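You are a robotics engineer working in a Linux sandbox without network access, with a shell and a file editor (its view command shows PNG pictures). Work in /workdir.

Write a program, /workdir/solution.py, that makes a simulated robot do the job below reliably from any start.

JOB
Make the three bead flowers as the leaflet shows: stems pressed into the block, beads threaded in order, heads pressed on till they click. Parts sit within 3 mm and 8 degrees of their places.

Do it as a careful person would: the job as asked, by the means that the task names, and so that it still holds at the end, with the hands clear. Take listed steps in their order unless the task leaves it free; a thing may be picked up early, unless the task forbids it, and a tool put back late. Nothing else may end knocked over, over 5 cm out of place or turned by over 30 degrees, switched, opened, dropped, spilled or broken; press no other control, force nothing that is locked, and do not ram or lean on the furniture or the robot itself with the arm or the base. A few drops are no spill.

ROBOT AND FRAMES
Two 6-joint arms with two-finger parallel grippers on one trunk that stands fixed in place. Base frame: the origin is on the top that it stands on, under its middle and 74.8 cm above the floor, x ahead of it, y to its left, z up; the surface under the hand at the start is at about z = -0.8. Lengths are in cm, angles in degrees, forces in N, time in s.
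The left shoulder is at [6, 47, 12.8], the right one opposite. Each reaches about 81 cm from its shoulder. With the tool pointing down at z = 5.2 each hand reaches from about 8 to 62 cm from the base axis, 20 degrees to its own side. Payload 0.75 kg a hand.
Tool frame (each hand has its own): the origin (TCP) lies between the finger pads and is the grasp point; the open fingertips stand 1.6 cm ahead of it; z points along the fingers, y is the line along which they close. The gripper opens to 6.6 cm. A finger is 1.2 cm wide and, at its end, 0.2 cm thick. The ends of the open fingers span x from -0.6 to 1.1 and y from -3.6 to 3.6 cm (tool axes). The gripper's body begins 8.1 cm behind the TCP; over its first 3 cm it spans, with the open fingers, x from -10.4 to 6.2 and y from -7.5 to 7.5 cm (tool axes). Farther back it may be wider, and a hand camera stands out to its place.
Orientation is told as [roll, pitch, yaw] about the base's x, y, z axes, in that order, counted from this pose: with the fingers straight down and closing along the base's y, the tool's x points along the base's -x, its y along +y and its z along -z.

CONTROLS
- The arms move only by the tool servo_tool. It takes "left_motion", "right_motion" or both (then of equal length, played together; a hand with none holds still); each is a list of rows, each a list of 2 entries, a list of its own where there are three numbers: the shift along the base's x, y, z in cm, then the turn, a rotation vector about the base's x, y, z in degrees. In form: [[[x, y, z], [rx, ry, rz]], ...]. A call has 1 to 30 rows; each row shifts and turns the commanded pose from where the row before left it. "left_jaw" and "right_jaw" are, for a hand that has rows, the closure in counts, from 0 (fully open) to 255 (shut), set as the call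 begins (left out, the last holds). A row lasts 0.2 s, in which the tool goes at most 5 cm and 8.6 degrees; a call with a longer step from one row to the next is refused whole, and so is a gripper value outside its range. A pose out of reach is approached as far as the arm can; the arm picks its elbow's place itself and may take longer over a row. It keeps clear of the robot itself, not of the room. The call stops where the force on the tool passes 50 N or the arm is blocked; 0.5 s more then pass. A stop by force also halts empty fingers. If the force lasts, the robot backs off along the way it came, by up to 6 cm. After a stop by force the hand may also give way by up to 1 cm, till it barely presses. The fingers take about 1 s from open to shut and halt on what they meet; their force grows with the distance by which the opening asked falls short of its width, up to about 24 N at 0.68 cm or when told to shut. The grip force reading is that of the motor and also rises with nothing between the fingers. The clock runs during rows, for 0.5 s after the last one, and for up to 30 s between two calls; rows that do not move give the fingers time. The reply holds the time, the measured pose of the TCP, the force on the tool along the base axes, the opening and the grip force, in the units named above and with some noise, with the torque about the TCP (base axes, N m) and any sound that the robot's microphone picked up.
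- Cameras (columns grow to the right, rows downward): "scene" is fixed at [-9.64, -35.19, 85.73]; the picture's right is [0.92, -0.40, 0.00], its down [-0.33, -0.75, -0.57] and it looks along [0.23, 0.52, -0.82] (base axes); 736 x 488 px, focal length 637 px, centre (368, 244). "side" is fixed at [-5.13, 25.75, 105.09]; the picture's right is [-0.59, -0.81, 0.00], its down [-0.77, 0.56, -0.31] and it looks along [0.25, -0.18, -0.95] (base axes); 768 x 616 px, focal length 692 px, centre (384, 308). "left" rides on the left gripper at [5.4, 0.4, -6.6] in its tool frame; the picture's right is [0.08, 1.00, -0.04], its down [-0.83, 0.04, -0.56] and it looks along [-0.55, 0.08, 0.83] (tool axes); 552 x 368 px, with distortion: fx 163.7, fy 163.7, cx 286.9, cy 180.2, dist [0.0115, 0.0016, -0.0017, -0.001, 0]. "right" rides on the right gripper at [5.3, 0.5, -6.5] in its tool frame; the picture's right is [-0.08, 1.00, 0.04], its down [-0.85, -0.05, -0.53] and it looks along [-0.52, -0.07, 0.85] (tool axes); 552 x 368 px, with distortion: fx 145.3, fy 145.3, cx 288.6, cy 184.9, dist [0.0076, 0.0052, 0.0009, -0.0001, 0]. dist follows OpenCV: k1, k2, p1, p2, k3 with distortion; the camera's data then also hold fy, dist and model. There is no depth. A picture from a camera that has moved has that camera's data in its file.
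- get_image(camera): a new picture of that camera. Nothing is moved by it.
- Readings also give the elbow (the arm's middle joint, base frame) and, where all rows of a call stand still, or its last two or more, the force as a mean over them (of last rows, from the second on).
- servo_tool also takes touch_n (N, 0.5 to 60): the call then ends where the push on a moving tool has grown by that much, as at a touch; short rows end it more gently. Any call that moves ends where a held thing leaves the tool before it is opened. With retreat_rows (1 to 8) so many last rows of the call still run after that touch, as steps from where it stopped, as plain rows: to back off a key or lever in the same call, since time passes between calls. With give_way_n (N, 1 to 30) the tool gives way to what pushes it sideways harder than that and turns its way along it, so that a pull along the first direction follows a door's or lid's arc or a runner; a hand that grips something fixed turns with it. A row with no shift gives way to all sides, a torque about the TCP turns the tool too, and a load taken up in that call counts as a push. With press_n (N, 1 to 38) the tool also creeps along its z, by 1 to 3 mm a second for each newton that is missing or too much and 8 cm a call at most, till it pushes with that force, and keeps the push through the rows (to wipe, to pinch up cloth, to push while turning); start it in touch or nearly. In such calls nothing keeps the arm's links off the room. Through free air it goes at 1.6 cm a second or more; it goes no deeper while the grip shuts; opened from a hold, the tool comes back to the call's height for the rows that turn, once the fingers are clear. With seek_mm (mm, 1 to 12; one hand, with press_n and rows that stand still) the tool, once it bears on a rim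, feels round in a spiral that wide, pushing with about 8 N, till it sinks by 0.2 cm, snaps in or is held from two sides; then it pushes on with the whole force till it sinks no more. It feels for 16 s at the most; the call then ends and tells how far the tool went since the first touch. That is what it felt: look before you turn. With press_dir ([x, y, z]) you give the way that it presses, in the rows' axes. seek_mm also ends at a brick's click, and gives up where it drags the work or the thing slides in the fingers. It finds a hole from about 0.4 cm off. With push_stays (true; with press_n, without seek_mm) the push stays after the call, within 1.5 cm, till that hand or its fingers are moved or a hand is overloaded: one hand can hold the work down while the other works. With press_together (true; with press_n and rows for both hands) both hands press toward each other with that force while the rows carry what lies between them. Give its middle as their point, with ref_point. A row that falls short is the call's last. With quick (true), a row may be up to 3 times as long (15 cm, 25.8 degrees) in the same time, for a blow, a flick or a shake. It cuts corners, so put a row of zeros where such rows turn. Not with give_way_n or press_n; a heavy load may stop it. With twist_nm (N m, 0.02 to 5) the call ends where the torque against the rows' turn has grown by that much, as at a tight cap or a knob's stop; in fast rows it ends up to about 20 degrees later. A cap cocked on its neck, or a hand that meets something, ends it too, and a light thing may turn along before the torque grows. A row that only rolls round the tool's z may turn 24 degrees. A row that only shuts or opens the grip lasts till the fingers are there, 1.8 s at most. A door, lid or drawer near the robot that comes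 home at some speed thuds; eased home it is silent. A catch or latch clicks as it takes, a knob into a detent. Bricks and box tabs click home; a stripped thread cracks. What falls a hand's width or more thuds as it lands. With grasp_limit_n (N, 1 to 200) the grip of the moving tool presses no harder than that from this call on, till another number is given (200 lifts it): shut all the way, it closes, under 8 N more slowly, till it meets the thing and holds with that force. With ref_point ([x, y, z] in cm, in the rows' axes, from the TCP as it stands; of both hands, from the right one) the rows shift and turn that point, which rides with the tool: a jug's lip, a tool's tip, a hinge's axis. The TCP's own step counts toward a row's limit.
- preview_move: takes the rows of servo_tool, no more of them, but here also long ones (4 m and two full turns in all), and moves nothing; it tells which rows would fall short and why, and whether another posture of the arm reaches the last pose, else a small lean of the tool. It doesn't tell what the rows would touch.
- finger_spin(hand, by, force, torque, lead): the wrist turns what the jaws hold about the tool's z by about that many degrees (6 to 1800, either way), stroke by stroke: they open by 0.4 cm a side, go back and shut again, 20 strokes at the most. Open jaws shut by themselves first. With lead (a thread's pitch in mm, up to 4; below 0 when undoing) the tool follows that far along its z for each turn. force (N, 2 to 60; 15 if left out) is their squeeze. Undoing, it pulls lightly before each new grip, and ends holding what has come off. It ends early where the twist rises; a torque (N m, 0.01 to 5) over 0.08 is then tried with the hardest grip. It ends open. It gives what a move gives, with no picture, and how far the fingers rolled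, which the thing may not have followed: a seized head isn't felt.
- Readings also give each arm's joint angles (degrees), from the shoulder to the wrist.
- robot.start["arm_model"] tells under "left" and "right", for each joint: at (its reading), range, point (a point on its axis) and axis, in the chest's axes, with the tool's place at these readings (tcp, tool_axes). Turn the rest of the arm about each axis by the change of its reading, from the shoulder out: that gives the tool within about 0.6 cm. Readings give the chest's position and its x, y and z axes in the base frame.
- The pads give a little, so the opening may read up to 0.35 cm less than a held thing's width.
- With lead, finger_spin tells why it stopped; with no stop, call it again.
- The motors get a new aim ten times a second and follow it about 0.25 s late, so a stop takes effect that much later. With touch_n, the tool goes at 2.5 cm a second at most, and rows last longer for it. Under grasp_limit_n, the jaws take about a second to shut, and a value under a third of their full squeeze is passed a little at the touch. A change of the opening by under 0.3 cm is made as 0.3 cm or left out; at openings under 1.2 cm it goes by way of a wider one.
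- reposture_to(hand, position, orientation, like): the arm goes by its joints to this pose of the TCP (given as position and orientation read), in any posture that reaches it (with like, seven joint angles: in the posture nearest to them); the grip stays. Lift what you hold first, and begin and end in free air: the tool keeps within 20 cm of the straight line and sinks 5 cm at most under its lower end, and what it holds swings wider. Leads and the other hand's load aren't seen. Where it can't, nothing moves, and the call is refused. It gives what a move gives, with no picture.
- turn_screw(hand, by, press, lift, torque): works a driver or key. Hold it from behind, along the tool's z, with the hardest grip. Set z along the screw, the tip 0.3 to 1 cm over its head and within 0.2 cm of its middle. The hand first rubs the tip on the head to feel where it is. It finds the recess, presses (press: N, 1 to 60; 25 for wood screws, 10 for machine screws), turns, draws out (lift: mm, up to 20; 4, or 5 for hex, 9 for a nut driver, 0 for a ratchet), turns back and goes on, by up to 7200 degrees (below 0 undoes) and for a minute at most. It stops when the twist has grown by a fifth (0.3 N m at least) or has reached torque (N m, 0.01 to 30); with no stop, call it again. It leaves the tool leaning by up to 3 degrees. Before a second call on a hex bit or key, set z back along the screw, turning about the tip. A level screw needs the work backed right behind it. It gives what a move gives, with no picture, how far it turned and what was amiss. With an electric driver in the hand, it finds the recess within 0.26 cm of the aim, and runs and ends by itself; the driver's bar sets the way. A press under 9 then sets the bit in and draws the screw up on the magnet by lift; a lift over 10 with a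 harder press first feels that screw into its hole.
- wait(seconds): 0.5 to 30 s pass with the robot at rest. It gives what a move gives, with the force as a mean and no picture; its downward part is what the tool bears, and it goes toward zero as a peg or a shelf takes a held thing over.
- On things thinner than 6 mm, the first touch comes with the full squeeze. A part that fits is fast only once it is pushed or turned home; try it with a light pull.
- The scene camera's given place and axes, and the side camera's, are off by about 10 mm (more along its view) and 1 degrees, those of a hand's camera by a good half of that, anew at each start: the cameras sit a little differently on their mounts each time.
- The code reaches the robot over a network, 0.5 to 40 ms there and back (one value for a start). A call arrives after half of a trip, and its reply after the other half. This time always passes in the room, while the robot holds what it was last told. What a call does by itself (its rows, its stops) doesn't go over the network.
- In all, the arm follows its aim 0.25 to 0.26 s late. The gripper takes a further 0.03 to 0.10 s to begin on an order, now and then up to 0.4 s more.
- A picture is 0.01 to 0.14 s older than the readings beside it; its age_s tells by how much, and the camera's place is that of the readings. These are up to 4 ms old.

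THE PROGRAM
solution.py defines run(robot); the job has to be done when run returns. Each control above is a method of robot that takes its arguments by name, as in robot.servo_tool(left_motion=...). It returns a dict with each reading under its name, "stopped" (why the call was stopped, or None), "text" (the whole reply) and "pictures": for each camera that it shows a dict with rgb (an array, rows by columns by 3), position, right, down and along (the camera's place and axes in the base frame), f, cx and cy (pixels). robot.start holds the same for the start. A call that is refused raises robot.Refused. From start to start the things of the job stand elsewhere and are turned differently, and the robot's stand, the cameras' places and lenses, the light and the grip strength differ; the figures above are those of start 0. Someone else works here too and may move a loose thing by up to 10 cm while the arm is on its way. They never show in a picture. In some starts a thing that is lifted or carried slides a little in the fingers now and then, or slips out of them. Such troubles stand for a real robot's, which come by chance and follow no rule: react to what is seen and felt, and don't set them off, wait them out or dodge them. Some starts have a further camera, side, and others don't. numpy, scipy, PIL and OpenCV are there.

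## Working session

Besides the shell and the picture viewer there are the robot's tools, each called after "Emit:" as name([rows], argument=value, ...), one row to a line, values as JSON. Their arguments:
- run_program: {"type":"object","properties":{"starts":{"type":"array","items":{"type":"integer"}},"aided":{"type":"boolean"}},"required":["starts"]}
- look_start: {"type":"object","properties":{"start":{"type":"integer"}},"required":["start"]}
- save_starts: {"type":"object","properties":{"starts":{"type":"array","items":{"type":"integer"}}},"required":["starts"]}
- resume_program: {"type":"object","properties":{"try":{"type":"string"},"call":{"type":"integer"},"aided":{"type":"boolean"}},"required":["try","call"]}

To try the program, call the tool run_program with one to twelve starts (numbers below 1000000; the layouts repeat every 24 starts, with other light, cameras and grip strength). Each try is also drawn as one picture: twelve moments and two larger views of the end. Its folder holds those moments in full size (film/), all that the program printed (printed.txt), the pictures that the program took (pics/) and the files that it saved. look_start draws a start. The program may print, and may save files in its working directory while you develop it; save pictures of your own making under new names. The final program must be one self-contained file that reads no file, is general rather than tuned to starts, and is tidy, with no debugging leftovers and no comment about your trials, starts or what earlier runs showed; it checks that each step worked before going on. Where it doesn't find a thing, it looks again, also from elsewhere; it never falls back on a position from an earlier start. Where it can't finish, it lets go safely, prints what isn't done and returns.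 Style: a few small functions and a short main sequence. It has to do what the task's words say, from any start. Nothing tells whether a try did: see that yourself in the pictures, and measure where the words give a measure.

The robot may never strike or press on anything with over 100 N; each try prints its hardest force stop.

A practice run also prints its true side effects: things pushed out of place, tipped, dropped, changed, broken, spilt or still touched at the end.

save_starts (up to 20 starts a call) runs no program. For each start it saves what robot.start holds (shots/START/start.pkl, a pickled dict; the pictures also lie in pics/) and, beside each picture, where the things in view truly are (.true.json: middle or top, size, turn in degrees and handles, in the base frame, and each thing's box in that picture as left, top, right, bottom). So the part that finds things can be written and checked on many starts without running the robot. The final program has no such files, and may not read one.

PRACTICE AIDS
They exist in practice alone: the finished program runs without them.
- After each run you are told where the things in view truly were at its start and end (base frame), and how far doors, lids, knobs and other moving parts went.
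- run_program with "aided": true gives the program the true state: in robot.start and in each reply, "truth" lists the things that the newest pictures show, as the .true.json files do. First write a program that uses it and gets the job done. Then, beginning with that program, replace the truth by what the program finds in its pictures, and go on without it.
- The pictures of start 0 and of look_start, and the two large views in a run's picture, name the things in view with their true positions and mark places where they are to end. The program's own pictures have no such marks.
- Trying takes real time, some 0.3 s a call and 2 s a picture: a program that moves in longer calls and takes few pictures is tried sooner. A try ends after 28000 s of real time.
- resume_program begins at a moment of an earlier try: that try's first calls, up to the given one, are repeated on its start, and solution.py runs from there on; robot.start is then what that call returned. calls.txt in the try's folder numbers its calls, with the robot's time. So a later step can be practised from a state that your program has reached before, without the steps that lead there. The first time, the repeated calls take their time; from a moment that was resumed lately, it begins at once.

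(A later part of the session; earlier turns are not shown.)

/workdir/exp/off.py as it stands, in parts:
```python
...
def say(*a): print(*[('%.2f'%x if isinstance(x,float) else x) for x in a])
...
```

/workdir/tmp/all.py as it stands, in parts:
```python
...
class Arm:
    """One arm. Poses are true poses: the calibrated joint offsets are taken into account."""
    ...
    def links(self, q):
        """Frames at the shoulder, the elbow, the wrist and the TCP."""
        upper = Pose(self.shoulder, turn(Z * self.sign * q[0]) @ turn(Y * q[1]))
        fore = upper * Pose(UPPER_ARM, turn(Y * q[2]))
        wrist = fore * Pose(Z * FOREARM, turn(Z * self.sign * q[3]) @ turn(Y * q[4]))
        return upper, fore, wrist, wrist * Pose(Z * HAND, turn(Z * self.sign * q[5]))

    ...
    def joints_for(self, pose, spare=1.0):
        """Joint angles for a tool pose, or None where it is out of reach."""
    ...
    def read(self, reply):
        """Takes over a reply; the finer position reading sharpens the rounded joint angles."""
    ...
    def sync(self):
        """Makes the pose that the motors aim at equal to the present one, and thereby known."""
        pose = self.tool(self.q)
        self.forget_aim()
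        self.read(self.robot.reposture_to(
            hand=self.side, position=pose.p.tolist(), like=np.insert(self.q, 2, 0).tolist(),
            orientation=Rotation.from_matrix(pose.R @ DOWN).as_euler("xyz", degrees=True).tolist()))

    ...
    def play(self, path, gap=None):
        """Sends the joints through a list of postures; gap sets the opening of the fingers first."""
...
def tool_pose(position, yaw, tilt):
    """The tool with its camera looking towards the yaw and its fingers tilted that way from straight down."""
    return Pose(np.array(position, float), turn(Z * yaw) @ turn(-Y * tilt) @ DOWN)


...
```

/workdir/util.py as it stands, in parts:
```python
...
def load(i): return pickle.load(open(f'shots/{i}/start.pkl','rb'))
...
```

```bash
cd /workdir && cat src/b_view.py src/c_cal.py exp/dev.py exp/off.py exp/x.py tmp/o.py mkx.sh util.py
```

```text
# ---------------------------------------------------------------- pictures

CHROMA_AXES = unit(np.array([[1, -1, 0], [1, 1, -2]])).T.astype(np.float32)
# Hue, usual saturation and hue tolerance in log-chroma space.
COLOURS = {"green": (147, 0.42, 45), "teal": (-152, 0.5, 35), "blue": (-112, 0.5, 35), "purple": (-55, 0.38, 38),
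           "pink": (-2, 0.26, 45), "red": (30, 0.95, 30), "orange": (61, 0.75, 30), "yellow": (85, 0.9, 26)}


class View:
    """A picture and the place that it was taken from."""

    def __init__(self, picture, arm=None, cast=np.zeros(2)):
        self.rgb, self.arm, self.cast = picture["rgb"], arm, cast
        self.size = np.array(self.rgb.shape[1::-1])
        self.focal = np.array([picture["f"], picture.get("fy", picture["f"])])
        self.middle = np.array([picture["cx"], picture["cy"]]) - 0.5
        self.dist = np.array(picture.get("dist", np.zeros(5)))
        self.pose, self.hidden = camera_pose(picture), np.zeros(self.rgb.shape[:2], np.uint8)
        if arm:
            self.q, self.gap = arm.joints_for(self.pose * arm.told_mount.inv, -4.9), arm.gap
            self.follow_arm()

    def follow_arm(self):
        """Places a hand camera by its arm's calibration and masks the fingers."""
        self.tool = self.arm.tool(self.q + self.arm.offsets)
        self.pose = self.tool * self.arm.mount
        self.hidden[:] = 0
        for piece in finger_pieces(self.gap):
            self.hide(self.tool(piece))

    def hide(self, points):
        pixels = np.clip(self.project(points, bend=False), -2000, 3000).astype(np.float32)
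        cv2.fillConvexPoly(self.hidden, np.round(8 * cv2.convexHull(pixels)).astype(np.int32), 1, shift=3)

    @property
    def logs(self):
        return np.log(cv2.GaussianBlur(self.rgb.astype(np.float32), (0, 0), 0.6) + 8)

    @property
    def light(self):
        return self.logs.mean(2)

    @property
    def chroma(self):
        return self.logs @ CHROMA_AXES - self.cast.astype(np.float32)

    def project(self, points, bend=True):
        local = (np.asarray(points) - self.pose.p) @ self.pose.R
        xy = local[..., :2] / np.maximum(local[..., 2:], 0.2)
        if bend:
            k1, k2, p1, p2 = self.dist[:4]
            x, y = np.clip(xy[..., 0], -3, 3), np.clip(xy[..., 1], -3, 3)
            r2 = np.minimum(x * x + y * y, 1.1 * np.sum((self.size / 2 / self.focal) ** 2))
            skew = np.stack([2 * p1 * x * y + p2 * (r2 + 2 * x * x), p1 * (r2 + 2 * y * y) + 2 * p2 * x * y], -1)
            xy = xy * (1 + k1 * r2 + k2 * r2 * r2)[..., None] + skew
        return xy * self.focal + self.middle

    def local_rays(self, pixels):
        matrix = np.r_[np.c_[np.diag(self.focal), self.middle], [Z]]
        xy = cv2.undistortPoints(np.array(pixels, float).reshape(-1, 1, 2), matrix, self.dist)[:, 0]
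        return unit(np.c_[xy, np.ones(len(xy))])

    def shows(self, pixels):
        return sample(self.hidden, pixels, outside=1) == 0

    def zoom(self, points):
        """Pixels for each cm at these points."""
        return self.focal[0] / norm(points - self.pose.p)


def sample(image, pixels, outside=0):
    """Interpolated image values at an array of pixel positions."""
    shape = pixels.shape[:-1]
    where = pixels.astype(np.float32).reshape(-1, shape[-1] if shape else 1, 2)
    values = cv2.remap(image, where, None, cv2.INTER_LINEAR, borderValue=outside)
    return values.reshape(shape + image.shape[2:])


def likeness(chroma, colour):
    """How well chroma values match a colour: 0 is not at all, 1 is fully."""
    if colour == "white":
        return np.clip(1.4 - norm(chroma - np.float32([0, -0.03])) / 0.16, 0, 1)
    hue, saturation, tolerance = COLOURS[colour]
    along, across = np.moveaxis(chroma @ turn(Z * hue)[:2, :2].astype(np.float32), -1, 0)
    off = np.degrees(np.arctan2(across, along)) / tolerance
    return np.clip(along / saturation, 0, 1.2) * np.clip(1 - off**2, 0, 1)


# ---------------------------------------------------------------- fitting outlines

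@dataclass
class Outline:
    """A convex piece of a thing, whose outline shows as an edge. A hole has no colour and faces one way."""
    points: np.ndarray
    colour: str = None
    faces: np.ndarray = None


def trace(view, pose, piece):
    """Evenly spaced points of a piece's outline in a view, with their pixels and outward normals."""
    pixels = view.project(pose(piece.points)).astype(np.float32)
    loop = cv2.convexHull(pixels, returnPoints=False)[:, 0]
    loop = np.r_[loop, loop[0]]
    steps = np.diff(pixels[loop], axis=0)
    way = np.r_[0, np.cumsum(norm(steps))]
    spots = np.linspace(0, way[-1], int(np.clip(way[-1] / 2, 14, 160)), endpoint=False)
    points = np.stack([np.interp(spots, way, column) for column in piece.points[loop].T], 1)
    along = unit(steps[np.clip(np.searchsorted(way, spots, "right") - 1, 0, len(steps) - 1)])
    return points, view.project(pose(points)), along[:, ::-1] * [1, -1]


def edges(view, pixels, normals, colour, reach):
    """Distance along each normal to the likeliest edge of a piece, and that edge's strength from 0 to 1."""
    steps = np.arange(-round(2 * reach) - 6, round(2 * reach) + 7) / 2
    lines = pixels[:, None] + normals[:, None] * steps[:, None]
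    rgb = view.rgb.astype(np.float32)
    beside = normals[:, None, ::-1] * [0.8, -0.8]
    profile = sum(sample(rgb, lines + k * beside) for k in (-1, 0, 1)) / 3
    slope = ndimage.gaussian_filter1d(profile, 1.3, axis=1, order=1)
    steep = np.hypot(slope.mean(2), 1.5 * norm(slope @ CHROMA_AXES))
    logs = np.log(ndimage.uniform_filter1d(profile, 3, axis=1) + 8)
    inner, outer = np.roll(logs, 3, 1), np.roll(logs, -3, 1)
    rise = (outer - inner).mean(2)
    if colour is None:
        strength = rise
    else:
        inside, outside = (likeness(side @ CHROMA_AXES - view.cast, colour) for side in (inner, outer))
        strength = np.maximum(inside - outside, 0) + inside * (1.5 if colour == "white" else 0.7) * abs(rise)
    peak = (steep >= np.roll(steep, 1, 1)) & (steep > np.roll(steep, -1, 1)) & (abs(steps) <= reach)
    strength = np.tanh(np.maximum(strength, 0) / 0.4) * peak * view.shows(lines)
    rows, best = np.arange(len(pixels)), np.argmax(strength * np.exp(-(steps / reach) ** 2), 1)
    a, b, c = steep[rows, best - 1], steep[rows, best], steep[rows, best + 1]
    return steps[best] + np.clip(0.25 * (a - c) / np.minimum(a - 2 * b + c, -1e-6), -0.3, 0.3), strength[rows, best]


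def fit(views, model, spread, reach=0.5):
    """Fits outlines to the edges in some views.

    model(x, view) lists (pose, outline) pairs for the unknowns x, which are expected within spread of zero.
    Returns x and the share of the visible outline that lies on an edge.
    """
    spread = np.array(spread, float)
    x, support = np.zeros(len(spread)), 0.0
    for shrink in (1, 1, 0.7, 0.5, 0.3, 0.2, 0.1, 0.1):
        slopes, misses, strengths, reaches = [], [], [], []
        for view in views:
            nudged = [model(x + nudge, view) for nudge in np.diag(0.01 * spread)]
            for index, (pose, piece) in enumerate(model(x, view)):
                middle = pose(piece.points.mean(0))
                if piece.faces is not None and angle(pose.R @ piece.faces, view.pose.p - middle) > 72:
                    continue
                points, pixels, normals = trace(view, pose, piece)
                seen = view.shows(pixels + normals)
                if seen.sum() < 5:
                    continue
                points, pixels, normals = points[seen], pixels[seen], normals[seen]
                span = max(1.5, shrink * reach * view.zoom(middle))
                miss, strength = edges(view, pixels, normals, piece.colour, span)
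                slopes.append(np.stack([100 * np.sum((view.project(other[index][0](points)) - pixels) * normals, 1)
                                        for other in nudged], 1))
                misses.append(miss), strengths.append(strength), reaches.append(np.full(len(miss), span))
        if not slopes:
            return x, 0.0
        slopes, misses, strengths, reaches = map(np.concatenate, (slopes, misses, strengths, reaches))
        step, weights = np.zeros(len(x)), strengths / reaches
        for _ in range(4):
            step = np.linalg.lstsq(np.r_[slopes * weights[:, None], np.eye(len(x))],
                                   np.r_[misses * weights, -x / spread], rcond=None)[0]
            weights = strengths / reaches / np.sqrt(1 + (4 * (misses - slopes @ step) / reaches) ** 2)
        x = x + step * spread
        support = np.mean((abs(misses - slopes @ step) < 0.9) * np.minimum(2 * strengths, 1))
    return x, support


def finger_pieces(gap):
    """Convex pieces of both fingers in the tool frame."""
    sections = [(1.6, -0.6, 0.6, 0.2), (-1.5, -1.9, 1.35, 1.7), (-3.6, -2.7, 2.1, 2.6), (-6.8, -2.4, 2.1, 2.6)]
    return [np.array([[x, side * (gap / 2 + y), z] for z, low, high, thick in pair for x in (low, high) for y in (0, thick)])
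            for side in (-1, 1) for pair in zip(sections, sections[1:])]


def lathe(profile, count=24):
    """Points of a solid of revolution with the given (radius, height) profile."""
    return np.concatenate([radius * circle(count) + height * Z for radius, height in profile])


# ---------------------------------------------------------------- calibration

class Matches:
    """Spots that show in two pictures each: the two views and the two rays in their cameras' axes."""

    def __init__(self, views):
        self.views, found = views, []
        features = [self.features(view) for view in views]
        for (i, (rays_i, looks_i)), (j, (rays_j, looks_j)) in itertools.combinations(enumerate(features), 2):
            if min(len(rays_i), len(rays_j)) < 2:
                continue
            apart = np.sqrt(np.maximum(2 - 2 * looks_i @ looks_j.T, 0))
            best, two = apart.argmin(1), np.partition(apart, 1, axis=1)
            sure = (two[:, 0] < 0.75 * two[:, 1]) & (apart.argmin(0)[best] == np.arange(len(best)))
            found += [((i, j), (rays_i[k], rays_j[best[k]])) for k in np.flatnonzero(sure)]
        self.pairs, self.rays = map(np.array, zip(*found))

    @staticmethod
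    def features(view):
        sift = cv2.SIFT_create(contrastThreshold=0.015, enable_precise_upscale=True)
        spots, looks = sift.detectAndCompute(cv2.cvtColor(view.rgb, cv2.COLOR_RGB2GRAY),
                                             1 - cv2.dilate(view.hidden, np.ones((11, 11))))
        small = [i for i, spot in enumerate(spots) if spot.size < 12]
        if not small:
            return [], []
        return view.local_rays([spots[i].pt for i in small]), np.sqrt(looks / looks.sum(1, keepdims=True))[small]

    def lines(self, cameras):
        origins = np.array([camera.p for camera in cameras])[self.pairs]
        rays = np.einsum("nkij,nkj->nki", np.array([camera.R for camera in cameras])[self.pairs], self.rays)
        return origins[:, 0], origins[:, 1], rays[:, 0], rays[:, 1]

    def misses(self, cameras):
        """Angles by which the two rays of each match pass each other."""
        a, b, u, v = self.lines(cameras)
        base = unit(a - b)
        return np.degrees(np.sum(np.cross(u, v) * base, 1) / np.hypot(norm(np.cross(u, base)), norm(np.cross(v, base))))

    def points(self):
        """The places of the spots whose rays meet clearly."""
        cameras = [view.pose for view in self.views]
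        a, b, u, v = self.lines(cameras)
        normal = np.cross(u, v)
        depth = np.sum(np.cross(b - a, v) * normal, 1) / np.sum(normal * normal, 1)
        return (a + depth[:, None] * u)[(abs(self.misses(cameras)) < 0.15) & (norm(normal) > 0.15) & (depth > 10)]


def calibrate(arms, matches):
    """Finds the joint offsets and camera mounts with which the rays of all matches meet."""
    spread = np.tile(np.repeat([2.0, 1.5, 3.0, 0.5, 0.5], [1, 2, 3, 3, 3]), len(arms))

    def misses(x):
        for arm, own in zip(arms, np.split(x * spread, len(arms))):
            arm.offsets, arm.mount = own[:6], Pose(arm.told_mount.p + own[6:9], turn(own[9:]) @ arm.told_mount.R)
        return matches.misses([view.arm.tool(view.q + view.arm.offsets) * view.arm.mount for view in matches.views])

    x, eye = np.zeros(len(spread)), np.eye(len(spread))
    for scale in (4, 3, 2, 1.2, 0.7, 0.4, 0.25, 0.15, 0.15, 0.15):
        miss, step = misses(x), np.zeros(len(x))
        slopes = np.stack([(misses(x + 1e-3 * nudge) - miss) / 1e-3 for nudge in eye], 1)
        for _ in range(4):
            weights = 1 / (1 + ((miss + slopes @ step) / scale) ** 2) / scale
            step = -np.linalg.lstsq(np.r_[slopes * weights[:, None], eye], np.r_[miss * weights, x], rcond=None)[0]
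        x = x + step
    if np.sum(abs(misses(x)) < 0.15) < max(100, 0.1 * len(miss)):
        raise Failed("the hand cameras' pictures do not fit together")
    for view in matches.views:
        view.follow_arm()


# ---- development logging
import pickle as _pk, time as _tm, traceback as _tb
np.set_printoptions(precision=2,suppress=True,linewidth=190)
_OUT=open('out.txt','w'); LOG=[]; DEV={'n':0,'t':0,'truth':None}
def say(*a): print('[%d %.0fs]'%(DEV['n'],DEV['t']),*[('%.2f'%x if isinstance(x,float) else x) for x in a],file=_OUT,flush=True)
class Logged:
    def __init__(s,robot):
        s._r=robot; s.start=robot.start; s.Refused=robot.Refused; s._f=open('log.pkl','wb'); s._keep('start',{},robot.start)
    def _keep(s,name,k,r):
        r=dict(r); r['pictures']={c:dict(p,rgb=cv2.imencode('.png',p['rgb'])[1]) for c,p in r['pictures'].items()}
        _pk.dump((name,k,r),s._f); s._f.flush(); DEV['t']=r.get('time',DEV['t']); DEV['truth']=r.get('truth',DEV['truth']); DEV['last']=r
    def __getattr__(s,name):
        def call(**k):
            r=getattr(s._r,name)(**k); DEV['n']+=1; s._keep(name,k,r)
            odd={a:b for a,b in r.items() if b and not a.startswith(('left_','right_','chest','left joints','right joints')) and a not in('text','time','pictures','truth','taken')}
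            odd=[f'{a}: {b}' for a,b in odd.items() if a!='stops so far']+[l for l in r.get('text','').split('\n') if l and ':' not in l and l!='taken']
            if odd: say('   !!',odd)
            return r
        return call
_run=run
def run(robot):
    t=_tm.time()
    try: _run(Logged(robot))
    except BaseException: say(_tb.format_exc()); raise
    finally: say('real time',_tm.time()-t,'cpu',_tm.process_time())
import sys,time,re;sys.path.insert(0,'.')
from util import *
import os
def say(*a): print(*[('%.2f'%x if isinstance(x,float) else x) for x in a])
open('tmp/all.py','w').write(''.join(open(f).read() for f in sorted(glob.glob('src/*.py'))))
exec(compile(open('tmp/all.py').read(),'tmp/all.py','exec'))
def tourviews(run,n=99):
    L=readlog(run)
    class Rb: start=L[0][2]
    A={s:Arm(Rb,s) for s in('left','right')};V=[]
    for name,k,r in L[1:]:
        if name=='get_image':
            V.append(View(r['pictures'][k['camera']],A[k['camera']]))
            if len(V)==n: break
        else:
            for a in A.values(): a.read(r)
    return list(A.values()),V,truth(int(run.split('start')[1])%24)
def draw(v,items,c,half=2.5,size=200):
    u=v.project(c);h=half*v.zoom(c)*1.3;k=size/2/h
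    im=cv2.warpAffine(v.rgb[...,::-1].copy(),np.array([[k,0,size/2-k*u[0]],[0,k,size/2-k*u[1]]]),(size,size),flags=cv2.INTER_CUBIC)
    for pose,piece in items:
        for p in trace(v,pose,piece)[1]: cv2.circle(im,tuple(np.round(((p-u)*k+size/2)*8).astype(int)),7,(0,0,255) if v.shows(p) else (255,0,0),-1,16,3)
    return im
TOURS={"left":[(37,37,24,10,22),(32,38,25,70,5),(30,26,24,110,-5),(33,14,24,55,0),(26,12,25,0,25),(32,5,24,-15,5),(28,3,25,-70,20),(20,12,24,-100,0),(34,22,25,-70,0),(29,33,24,-120,12),(31,37,25,-30,0)],
"right":[(30,-28,24,105,10),(34,-18,25,40,22),(30,-5,25,75,0),(23,-8,25,5,20),(32,-7,24,-50,0),(23,-12,24,-95,5),(32,-22,24,-45,-10),(29,-37,25,20,0)]}
def run(robot):
    L,R=Arm(robot,'left'),Arm(robot,'right')
    L.sync();R.sync()
    go=lambda A,t:A.play([A.joints_for(tool_pose(t[:3],*t[3:]))],6.6)
    go(R,TOURS['right'][-1])
    for A in L,R:
        for t in TOURS[A.side]:
            go(A,t); say(A.side,A.joints-A.goal,A.way); robot.get_image(camera=A.side)
exec(open('exp/off.py').read())
for run in sorted(glob.glob(sys.argv[1])):
    A,V,T=tourviews(run);t=time.time();M=Matches(V);calibrate(A,M);m=M.misses([v.pose for v in V])
    print(run,'%.1fs'%(time.time()-t),len(m),(abs(m)<.15).sum(),np.median(abs(m[abs(m)<.5])),len(M.points()))
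    for a in A: print('  ',a.offsets,a.mount.p-a.told_mount.p,turn_between(a.told_mount.R,a.mount.R))
    hole=Outline(circle(16)*.36,None,Z)
    for a in A:
        E=[]
        for o in T[1:13]:
            c=np.array(o['centre'][:2]+[o['foot_top_z'][1]]);vs=[v for v in V if v.arm is a and v.shows(v.project(c)) and angle(v.pose.p-c,Z)<45]
            if len(vs)>2:
                x,s=fit(vs,lambda x,v:[(Pose(c+x),hole)],[.6]*3,.6)
                if s>.7:E.append(x)
        if E: print('   err',len(E),np.median(E,0),np.std(E,0))
    f=lambda x:np.r_[M.misses([Pose(v.pose.p,v.pose.R@turn(r)) for v,r in zip(V,x.reshape(-1,3))])[abs(m)<1],x*.1]
    o=least_squares(f,np.zeros(3*len(V)),loss='cauchy',f_scale=.1,diff_step=None,max_nfev=30);print('   per view',norm(o.x.reshape(-1,3)),(abs(o.fun)<.15).sum()-len(o.x))
cat src/a_arm.py exp/e_common.py exp/x.py exp/dev.py > solution.py
import json,pickle,glob,cv2,numpy as np
from mont import mont
def load(i): return pickle.load(open(f'shots/{i}/start.pkl','rb'))
def truth(i): return json.load(open(f'shots/{i}/pics/000_scene.true.json'))['things']
def proj(p,X):
    d=np.asarray(X,float)-p['position']; z=d@p['along']
    return np.stack([p['cx']+p['f']*(d@p['right'])/z,p['cy']+p['f']*(d@p['down'])/z],-1)
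def top(p,z,res=0.2,x=(-15,80),y=(-35,85)):
    xs=np.arange(x[1],x[0],-res); ys=np.arange(y[1],y[0],-res)
    X=np.stack(list(np.meshgrid(xs,ys,indexing='ij'))+[np.full((len(xs),len(ys)),z)],-1)
    uv=proj(p,X).astype(np.float32)
    return cv2.remap(p['rgb'][...,::-1].copy(),uv[...,0],uv[...,1],cv2.INTER_LINEAR)
def readlog(run):
    if not '/' in str(run): run=sorted(glob.glob(f'runs/{run}*'))[0]
    out=[]
    with open(run+'/log.pkl','rb') as f:
        while True:
            try: n,k,r=pickle.load(f)
            except Exception: break
            for p in r['pictures'].values(): p['rgb']=cv2.imdecode(p['rgb'],1)
            out.append((n,k,r))
    return out
np.set_printoptions(precision=2,suppress=True,linewidth=190)
```

```bash
cd /workdir && cat exp/e_common.py; ls exp tmp runs; cat mont.py; time python3 tmp/o.py 'runs/021*'
```

```text
def setup(robot):
    import pickle; now=robot.start; robot.start=pickle.load(open('/workdir/shots/2/start.pkl','rb'))
    L,Rr=Arm(robot,'left'),Arm(robot,'right'); L.read(now); Rr.read(now); Rr.aim=Rr.q; Rr.goal=Rr.q
    x=np.array([0.569, 0.322, 0.025, -1.17, -0.503, -0.548, 1.169, 0.058, -1.033, 0.017, -0.756, -0.0])
    L.offsets=x[:6]; L.mount=Pose(L.mount.p+x[6:9],turn(x[9:])@L.mount.R)
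    return L,Rr
def at(p,yaw=0,tilt=0): return Pose(np.array(p,float),turn(Z*yaw)@turn(-Y*tilt)@DOWN)
def pic(robot,cam,tag=''):
    r=robot.get_image(camera=cam); cv2.imwrite('%03d_%s_%s.png'%(DEV['n'],cam,tag),r['pictures'][cam]['rgb'][...,::-1]); return r
def tr(k):
    t=DEV['truth'][k]; return t['centre'],t['tilt'],t['foot_top_z']
def restore(L,run):
    import pickle,glob; L.aim,L.goal,L.way,L.lead=pickle.load(open(glob.glob(f'/workdir/runs/{run}*/arm.pkl')[0],'rb'))
def keep(L):
    import pickle; pickle.dump((L.aim,L.goal,L.way,L.lead),open('arm.pkl','wb'))
def push(L,pose,f,rows=2):
    q=L.joints_for(pose,0); q=q+np.degrees(L.jacobian(q)[:3].T@(-f*Z))/STIFFNESS
    L.play(list(np.linspace(L.goal,q,rows+1)[1:]))
def glide(L,h,point=np.zeros(3),n=4,step=.4):
    L.lead=-np.array([0,.025*norm(flat(h.p-L.shoulder)),.25,0,.15,0])
    L.line(h+n*step*Z)
    for k in range(n-1,-1,-1):
        g=h+step*k*Z; L.play([L.joints_for(g,0)])
        miss=g(point)-L.pose(point); say('    miss',miss)
        J=L.jacobian(L.joints); M=J[:3]+np.cross(np.radians(J[3:].T),g.R@point).T
        L.lead[3:5]+=np.linalg.solve(M[:2,3:5],miss[:2])*.7
        L.lead+=np.linalg.solve(J,[0,0,.5*miss[2],0,0,0])
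exp:
ba.py
base.py
cal.py
dev.py
e_common.py
fit.py
off.py
old.py
shape1.py
stiff.py
x.py

runs:
003_start0
004_start12
004_start2
005_start26
005_start36
006_start2
007_start2
008_start2
009_start2
010_start2
011_start2
012_start2
013_start2
014_start2
015_start2
016_start2
017_start2
018_start2
019_start2
020_start2
021_start48
021_start49
021_start51
021_start52

tmp:
12.png
a.png
all.py
b.png
f12.png
f2.png
m.png
o.py
t2.png
import sys,cv2,numpy as np
def mont(files,out,cols=3,scale=1.0,label=True):
    ims=[cv2.imread(f) if isinstance(f,str) else f for f in files]
    ims=[cv2.resize(i,None,fx=scale,fy=scale,interpolation=cv2.INTER_AREA if scale<1 else cv2.INTER_CUBIC) for i in ims]
    h=max(i.shape[0] for i in ims);w=max(i.shape[1] for i in ims)
    rows=(len(ims)+cols-1)//cols
    M=np.zeros((rows*h,cols*w,3),np.uint8)
    for k,i in enumerate(ims):
        M[k//cols*h:k//cols*h+i.shape[0],k%cols*w:k%cols*w+i.shape[1]]=i
        if label and isinstance(files[k],str): cv2.putText(M,files[k][-28:],(k%cols*w+3,k//cols*h+14),0,0.45,(0,0,255),1)
    cv2.imwrite(out,M)
if __name__=='__main__':
    mont(sys.argv[4:],sys.argv[1],int(sys.argv[2]),float(sys.argv[3]))
runs/021_start48 1.6s 2304 640 0.09826991870491297 498
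   [-1.42 -0.7   0.37  2.25 -0.76  2.95] [-0.04 -0.81  0.11] [ 0.61  0.36 -0.01]
   [ 0.84  0.35 -0.56 -1.57 -2.55  0.55] [-0.18  0.12 -0.5 ] [-0.03  0.67  0.01]
   err 6 [ 0.53 -0.14  0.1 ] [0.15 0.17 0.07]
   err 1 [ 0.7  -0.23  0.15] [0. 0. 0.]
   per view [0.13 0.14 0.53 0.22 0.21 0.62 0.21 0.25 0.16 0.21 0.43 0.61 0.19 0.34 0.13 0.13 0.13 0.33 0.46] 770
runs/021_start49 1.7s 3020 1126 0.07356756479876744 943
   [ 0.02 -0.18 -0.42 -0.34 -0.46 -1.24] [ 0.09 -0.1   0.12] [-0.15  0.09  0.04]
   [-0.72 -0.41 -0.33  2.55 -0.79  1.86] [ 0.09  0.68 -0.52] [ 0.41  0.33 -0.01]
   err 8 [0.54 0.   0.21] [0.04 0.04 0.09]
   err 3 [0.51 0.18 0.34] [0.03 0.04 0.1 ]
   per view [0.17 0.05 0.27 0.29 0.13 0.28 0.25 0.08 0.15 0.17 0.22 0.2  0.15 0.26 0.15 0.21 0.28 0.14 0.16] 1162
runs/021_start51 1.8s 3072 785 0.13604232763632346 581
   [-0.02 -0.84 -0.03 -1.09  1.78 -1.96] [-0.78 -0.28 -0.34] [-0.62  0.71  0.07]
   [ 0.67 -0.68  1.9  -0.48 -2.07 -2.77] [-0.33  0.02 -1.03] [ 0.85 -0.4  -0.08]
   per view [0.99 1.57 2.01 1.37 1.07 0.9  1.05 0.57 1.9  0.56 0.99 1.84 1.09 2.07 1.07 1.24 0.99 1.49 2.24] 1156
runs/021_start52 1.5s 2087 631 0.0752293754267212 462
   [-0.06  0.03 -0.24  1.63  0.69 -3.17] [-0.59  0.23  0.66] [0.15 0.03 0.07]
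   [-2.55 -1.16  0.95  4.77  2.62 -2.87] [-0.52  0.41 -0.17] [-0.01 -0.67 -0.12]
   err 6 [-0.06 -0.35  0.3 ] [0.15 0.12 0.1 ]
   err 4 [-0.59 -0.19  0.09] [0.12 0.06 0.03]
   per view [0.42 0.47 0.29 0.53 0.27 0.31 0.33 0.44 0.35 0.3  0.24 0.27 0.24 0.39 0.14 0.3  0.21 0.25 0.37] 684
real	0m12.511s
user	0m19.900s
sys	0m0.998s
```

View /workdir/start0/pics/000_scene.png

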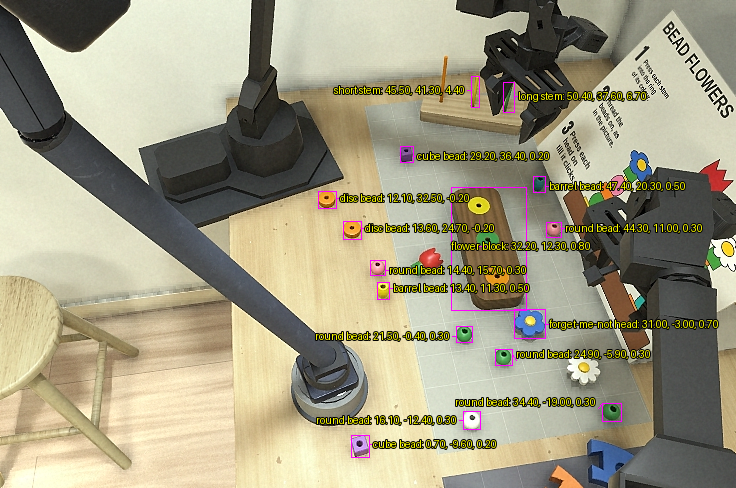

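```bash
cd /workdir && cat > exp/x.py <<'E'
import time
TOURS={"left":[(40,40,26,30,15),(37,40,25,67,8),(30,39,24,113,-4),(34,34,25,100,-15),(31,22,24,62,-8),(26,12,25,0,25),(14,14,24,10,0),(36,7,24,-22,6),(22,4,24,-70,15),(16,16,24,-108,-13),(34,20,24,-76,-15),(35,38,24,-120,-3),(31,37,25,-30,0)],
"right":[(29,-23,24,99,6),(39,-13,24,41,20),(26,-2,24,79,-2),(16,-6,24,18,-8),(35,-5,24,-56,-12),(23,-12,24,-95,-2),(36,-16,24,-44,-9),(29,-37,25,20,0)]}
def run(robot):
    L,R=Arm(robot,'left'),Arm(robot,'right')
    L.sync();R.sync()
    go=lambda A,t:A.play([A.joints_for(tool_pose(t[:3],*t[3:]))],6.6)
    go(R,TOURS['right'][-1])
    for A in L,R:
        for t in TOURS[A.side]:
            go(A,t); say(A.side,A.joints-A.goal,A.way); time.sleep(.25); robot.get_image(camera=A.side)
    robot.get_image(camera='scene')
E
cat > tmp/t.py <<'E'
exec(open('exp/off.py').read())
exec(open('exp/x.py').read())
class Rb: start=load(0)
for s in TOURS:
    a=Arm(Rb,s)
    for t in TOURS[s]:
        q=a.joints_for(tool_pose(t[:3],*t[3:]))
        if q is None: print(t,None);continue
        u,f,w,tl=a.links(q);print(t,q,u([0,0,30]),f.p,w.p)
E
python3 tmp/t.py
```

```text
(40, 40, 26, 30, 15) [ 17.99  -9.18  95.49 -11.16  83.65  48.25] [ 1.46 48.48 42.42] [ 7.05 46.66 43.37] [35.52 37.41 45.3 ]
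(37, 40, 25, 67, 8) [17.73 -8.55 95.81 -7.97 91.98 84.4 ] [ 1.76 48.36 42.47] [ 7.37 46.56 43.35] [35.91 37.44 44.79]
(30, 39, 24, 113, -4) [ 15.99 -21.76 109.74   3.11  89.51 129.03] [-4.68 50.06 40.66] [ 0.63 48.54 42.87] [29.46 40.28 43.93]
(34, 34, 25, 100, -15) [ 16.27 -14.53 102.69  13.47  85.21 115.92] [-1.22 49.11 41.84] [ 4.32 47.49 43.33] [33.1  39.09 44.3 ]
(31, 22, 24, 62, -8) [ 40.61  -2.49  91.05   7.81  89.69 102.69] [ 5.02 47.85 42.77] [ 9.54 43.98 43.03] [32.31 24.46 43.79]
(26, 12, 25, 0, 25) [ 71.74   1.73  87.31 -23.84  83.27  72.96] [ 6.29 46.14 42.79] [ 8.16 40.49 42.61] [17.56 12.   43.11]
(14, 14, 24, 10, 0) [76.39 -3.78 92.15 -0.   91.63 86.39] [ 5.54 48.92 42.73] [ 6.94 43.15 43.13] [14.   14.   43.98]
(36, 7, 24, -22, 6) [54.42 27.39 48.78 -3.25 98.75 31.79] [14.04 35.77 39.44] [17.12 31.47 36.7 ] [34.06  7.78 43.87]
(22, 4, 24, -70, 15) [69.55  9.38 77.05  0.12 78.58 -0.46] [ 7.72 42.42 42.4 ] [ 9.77 36.91 41.43] [20.23  8.86 43.3 ]
(16, 16, 24, -108, -13) [ 76.3    0.69  87.89  -6.95 102.44 -32.55] [ 6.1  46.65 42.8 ] [ 7.51 40.86 42.73] [14.61 11.73 43.47]
(34, 20, 24, -76, -15) [ 47.6   15.    69.14  -7.48 108.97 -30.03] [11.25 41.27 41.78] [15.13 37.02 40.24] [35.25 14.98 43.3 ]
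(35, 38, 24, -120, -3) [  19.19  -10.95   99.87   -2.95   90.52 -100.86] [ 0.63 48.87 42.25] [ 6.15 46.95 43.38] [34.48 37.09 43.95]
(31, 37, 25, -30, 0) [ 21.81 -16.92 103.58  -0.    93.34  -8.19] [-2.1  50.24 41.5 ] [ 3.19 48.13 43.23] [31.   37.   44.98]
(29, -23, 24, 99, 6) [ 43.25  -7.44  96.39   4.96  87.68 -55.8 ] [  3.18 -49.66  42.55] [  7.48 -45.62  43.32] [ 29.33 -25.06  43.87]
(39, -13, 24, 41, 20) [46.68  9.04 78.5  -2.03 72.55  5.95] [  9.25 -43.57  42.43] [ 13.28 -39.29  41.49] [ 33.84 -17.48  42.78]
(26, -2, 24, 79, -2) [ 66.23  33.19  38.71  -0.47 110.05 -12.93] [ 12.63 -31.97  37.91] [ 14.64 -27.41  34.65] [26.13 -1.32 43.97]
(16, -6, 24, 18, -8) [ 73.2   15.94  66.84   6.7  101.73  56.31] [  8.39 -39.11  41.65] [ 10.04 -33.63  40.01] [18.64 -5.14 43.79]
(35, -5, 24, -56, -12) [ 50.92  31.78  42.    11.75 102.42 109.84] [ 15.97 -34.73  38.3 ] [ 19.16 -30.8   35.16] [37.32 -8.44 43.54]
(23, -12, 24, -95, -2) [ 63.73   4.53  82.16   0.73  91.45 158.76] [  7.06 -44.88  42.71] [  9.69 -39.55  42.24] [ 22.94 -12.69  43.97]
(36, -16, 24, -44, -9) [41.8  14.86 68.51  9.05 97.21 86.9 ] [ 11.74 -41.87  41.8 ] [ 16.04 -38.04  40.27] [ 38.25 -18.17  43.73]
(29, -37, 25, 20, 0) [ 23.51 -20.38 106.59   0.    93.79   3.51] [ -3.57 -51.17  40.92] [  1.55 -48.94  43.  ] [ 29.   -37.    44.98]
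```

```bash
cd /workdir && sh mkx.sh && df -h . | tail -1 && du -sh runs
```

```text
/dev/vda        252G  1.9G   80G   3% /
370M	runs
```

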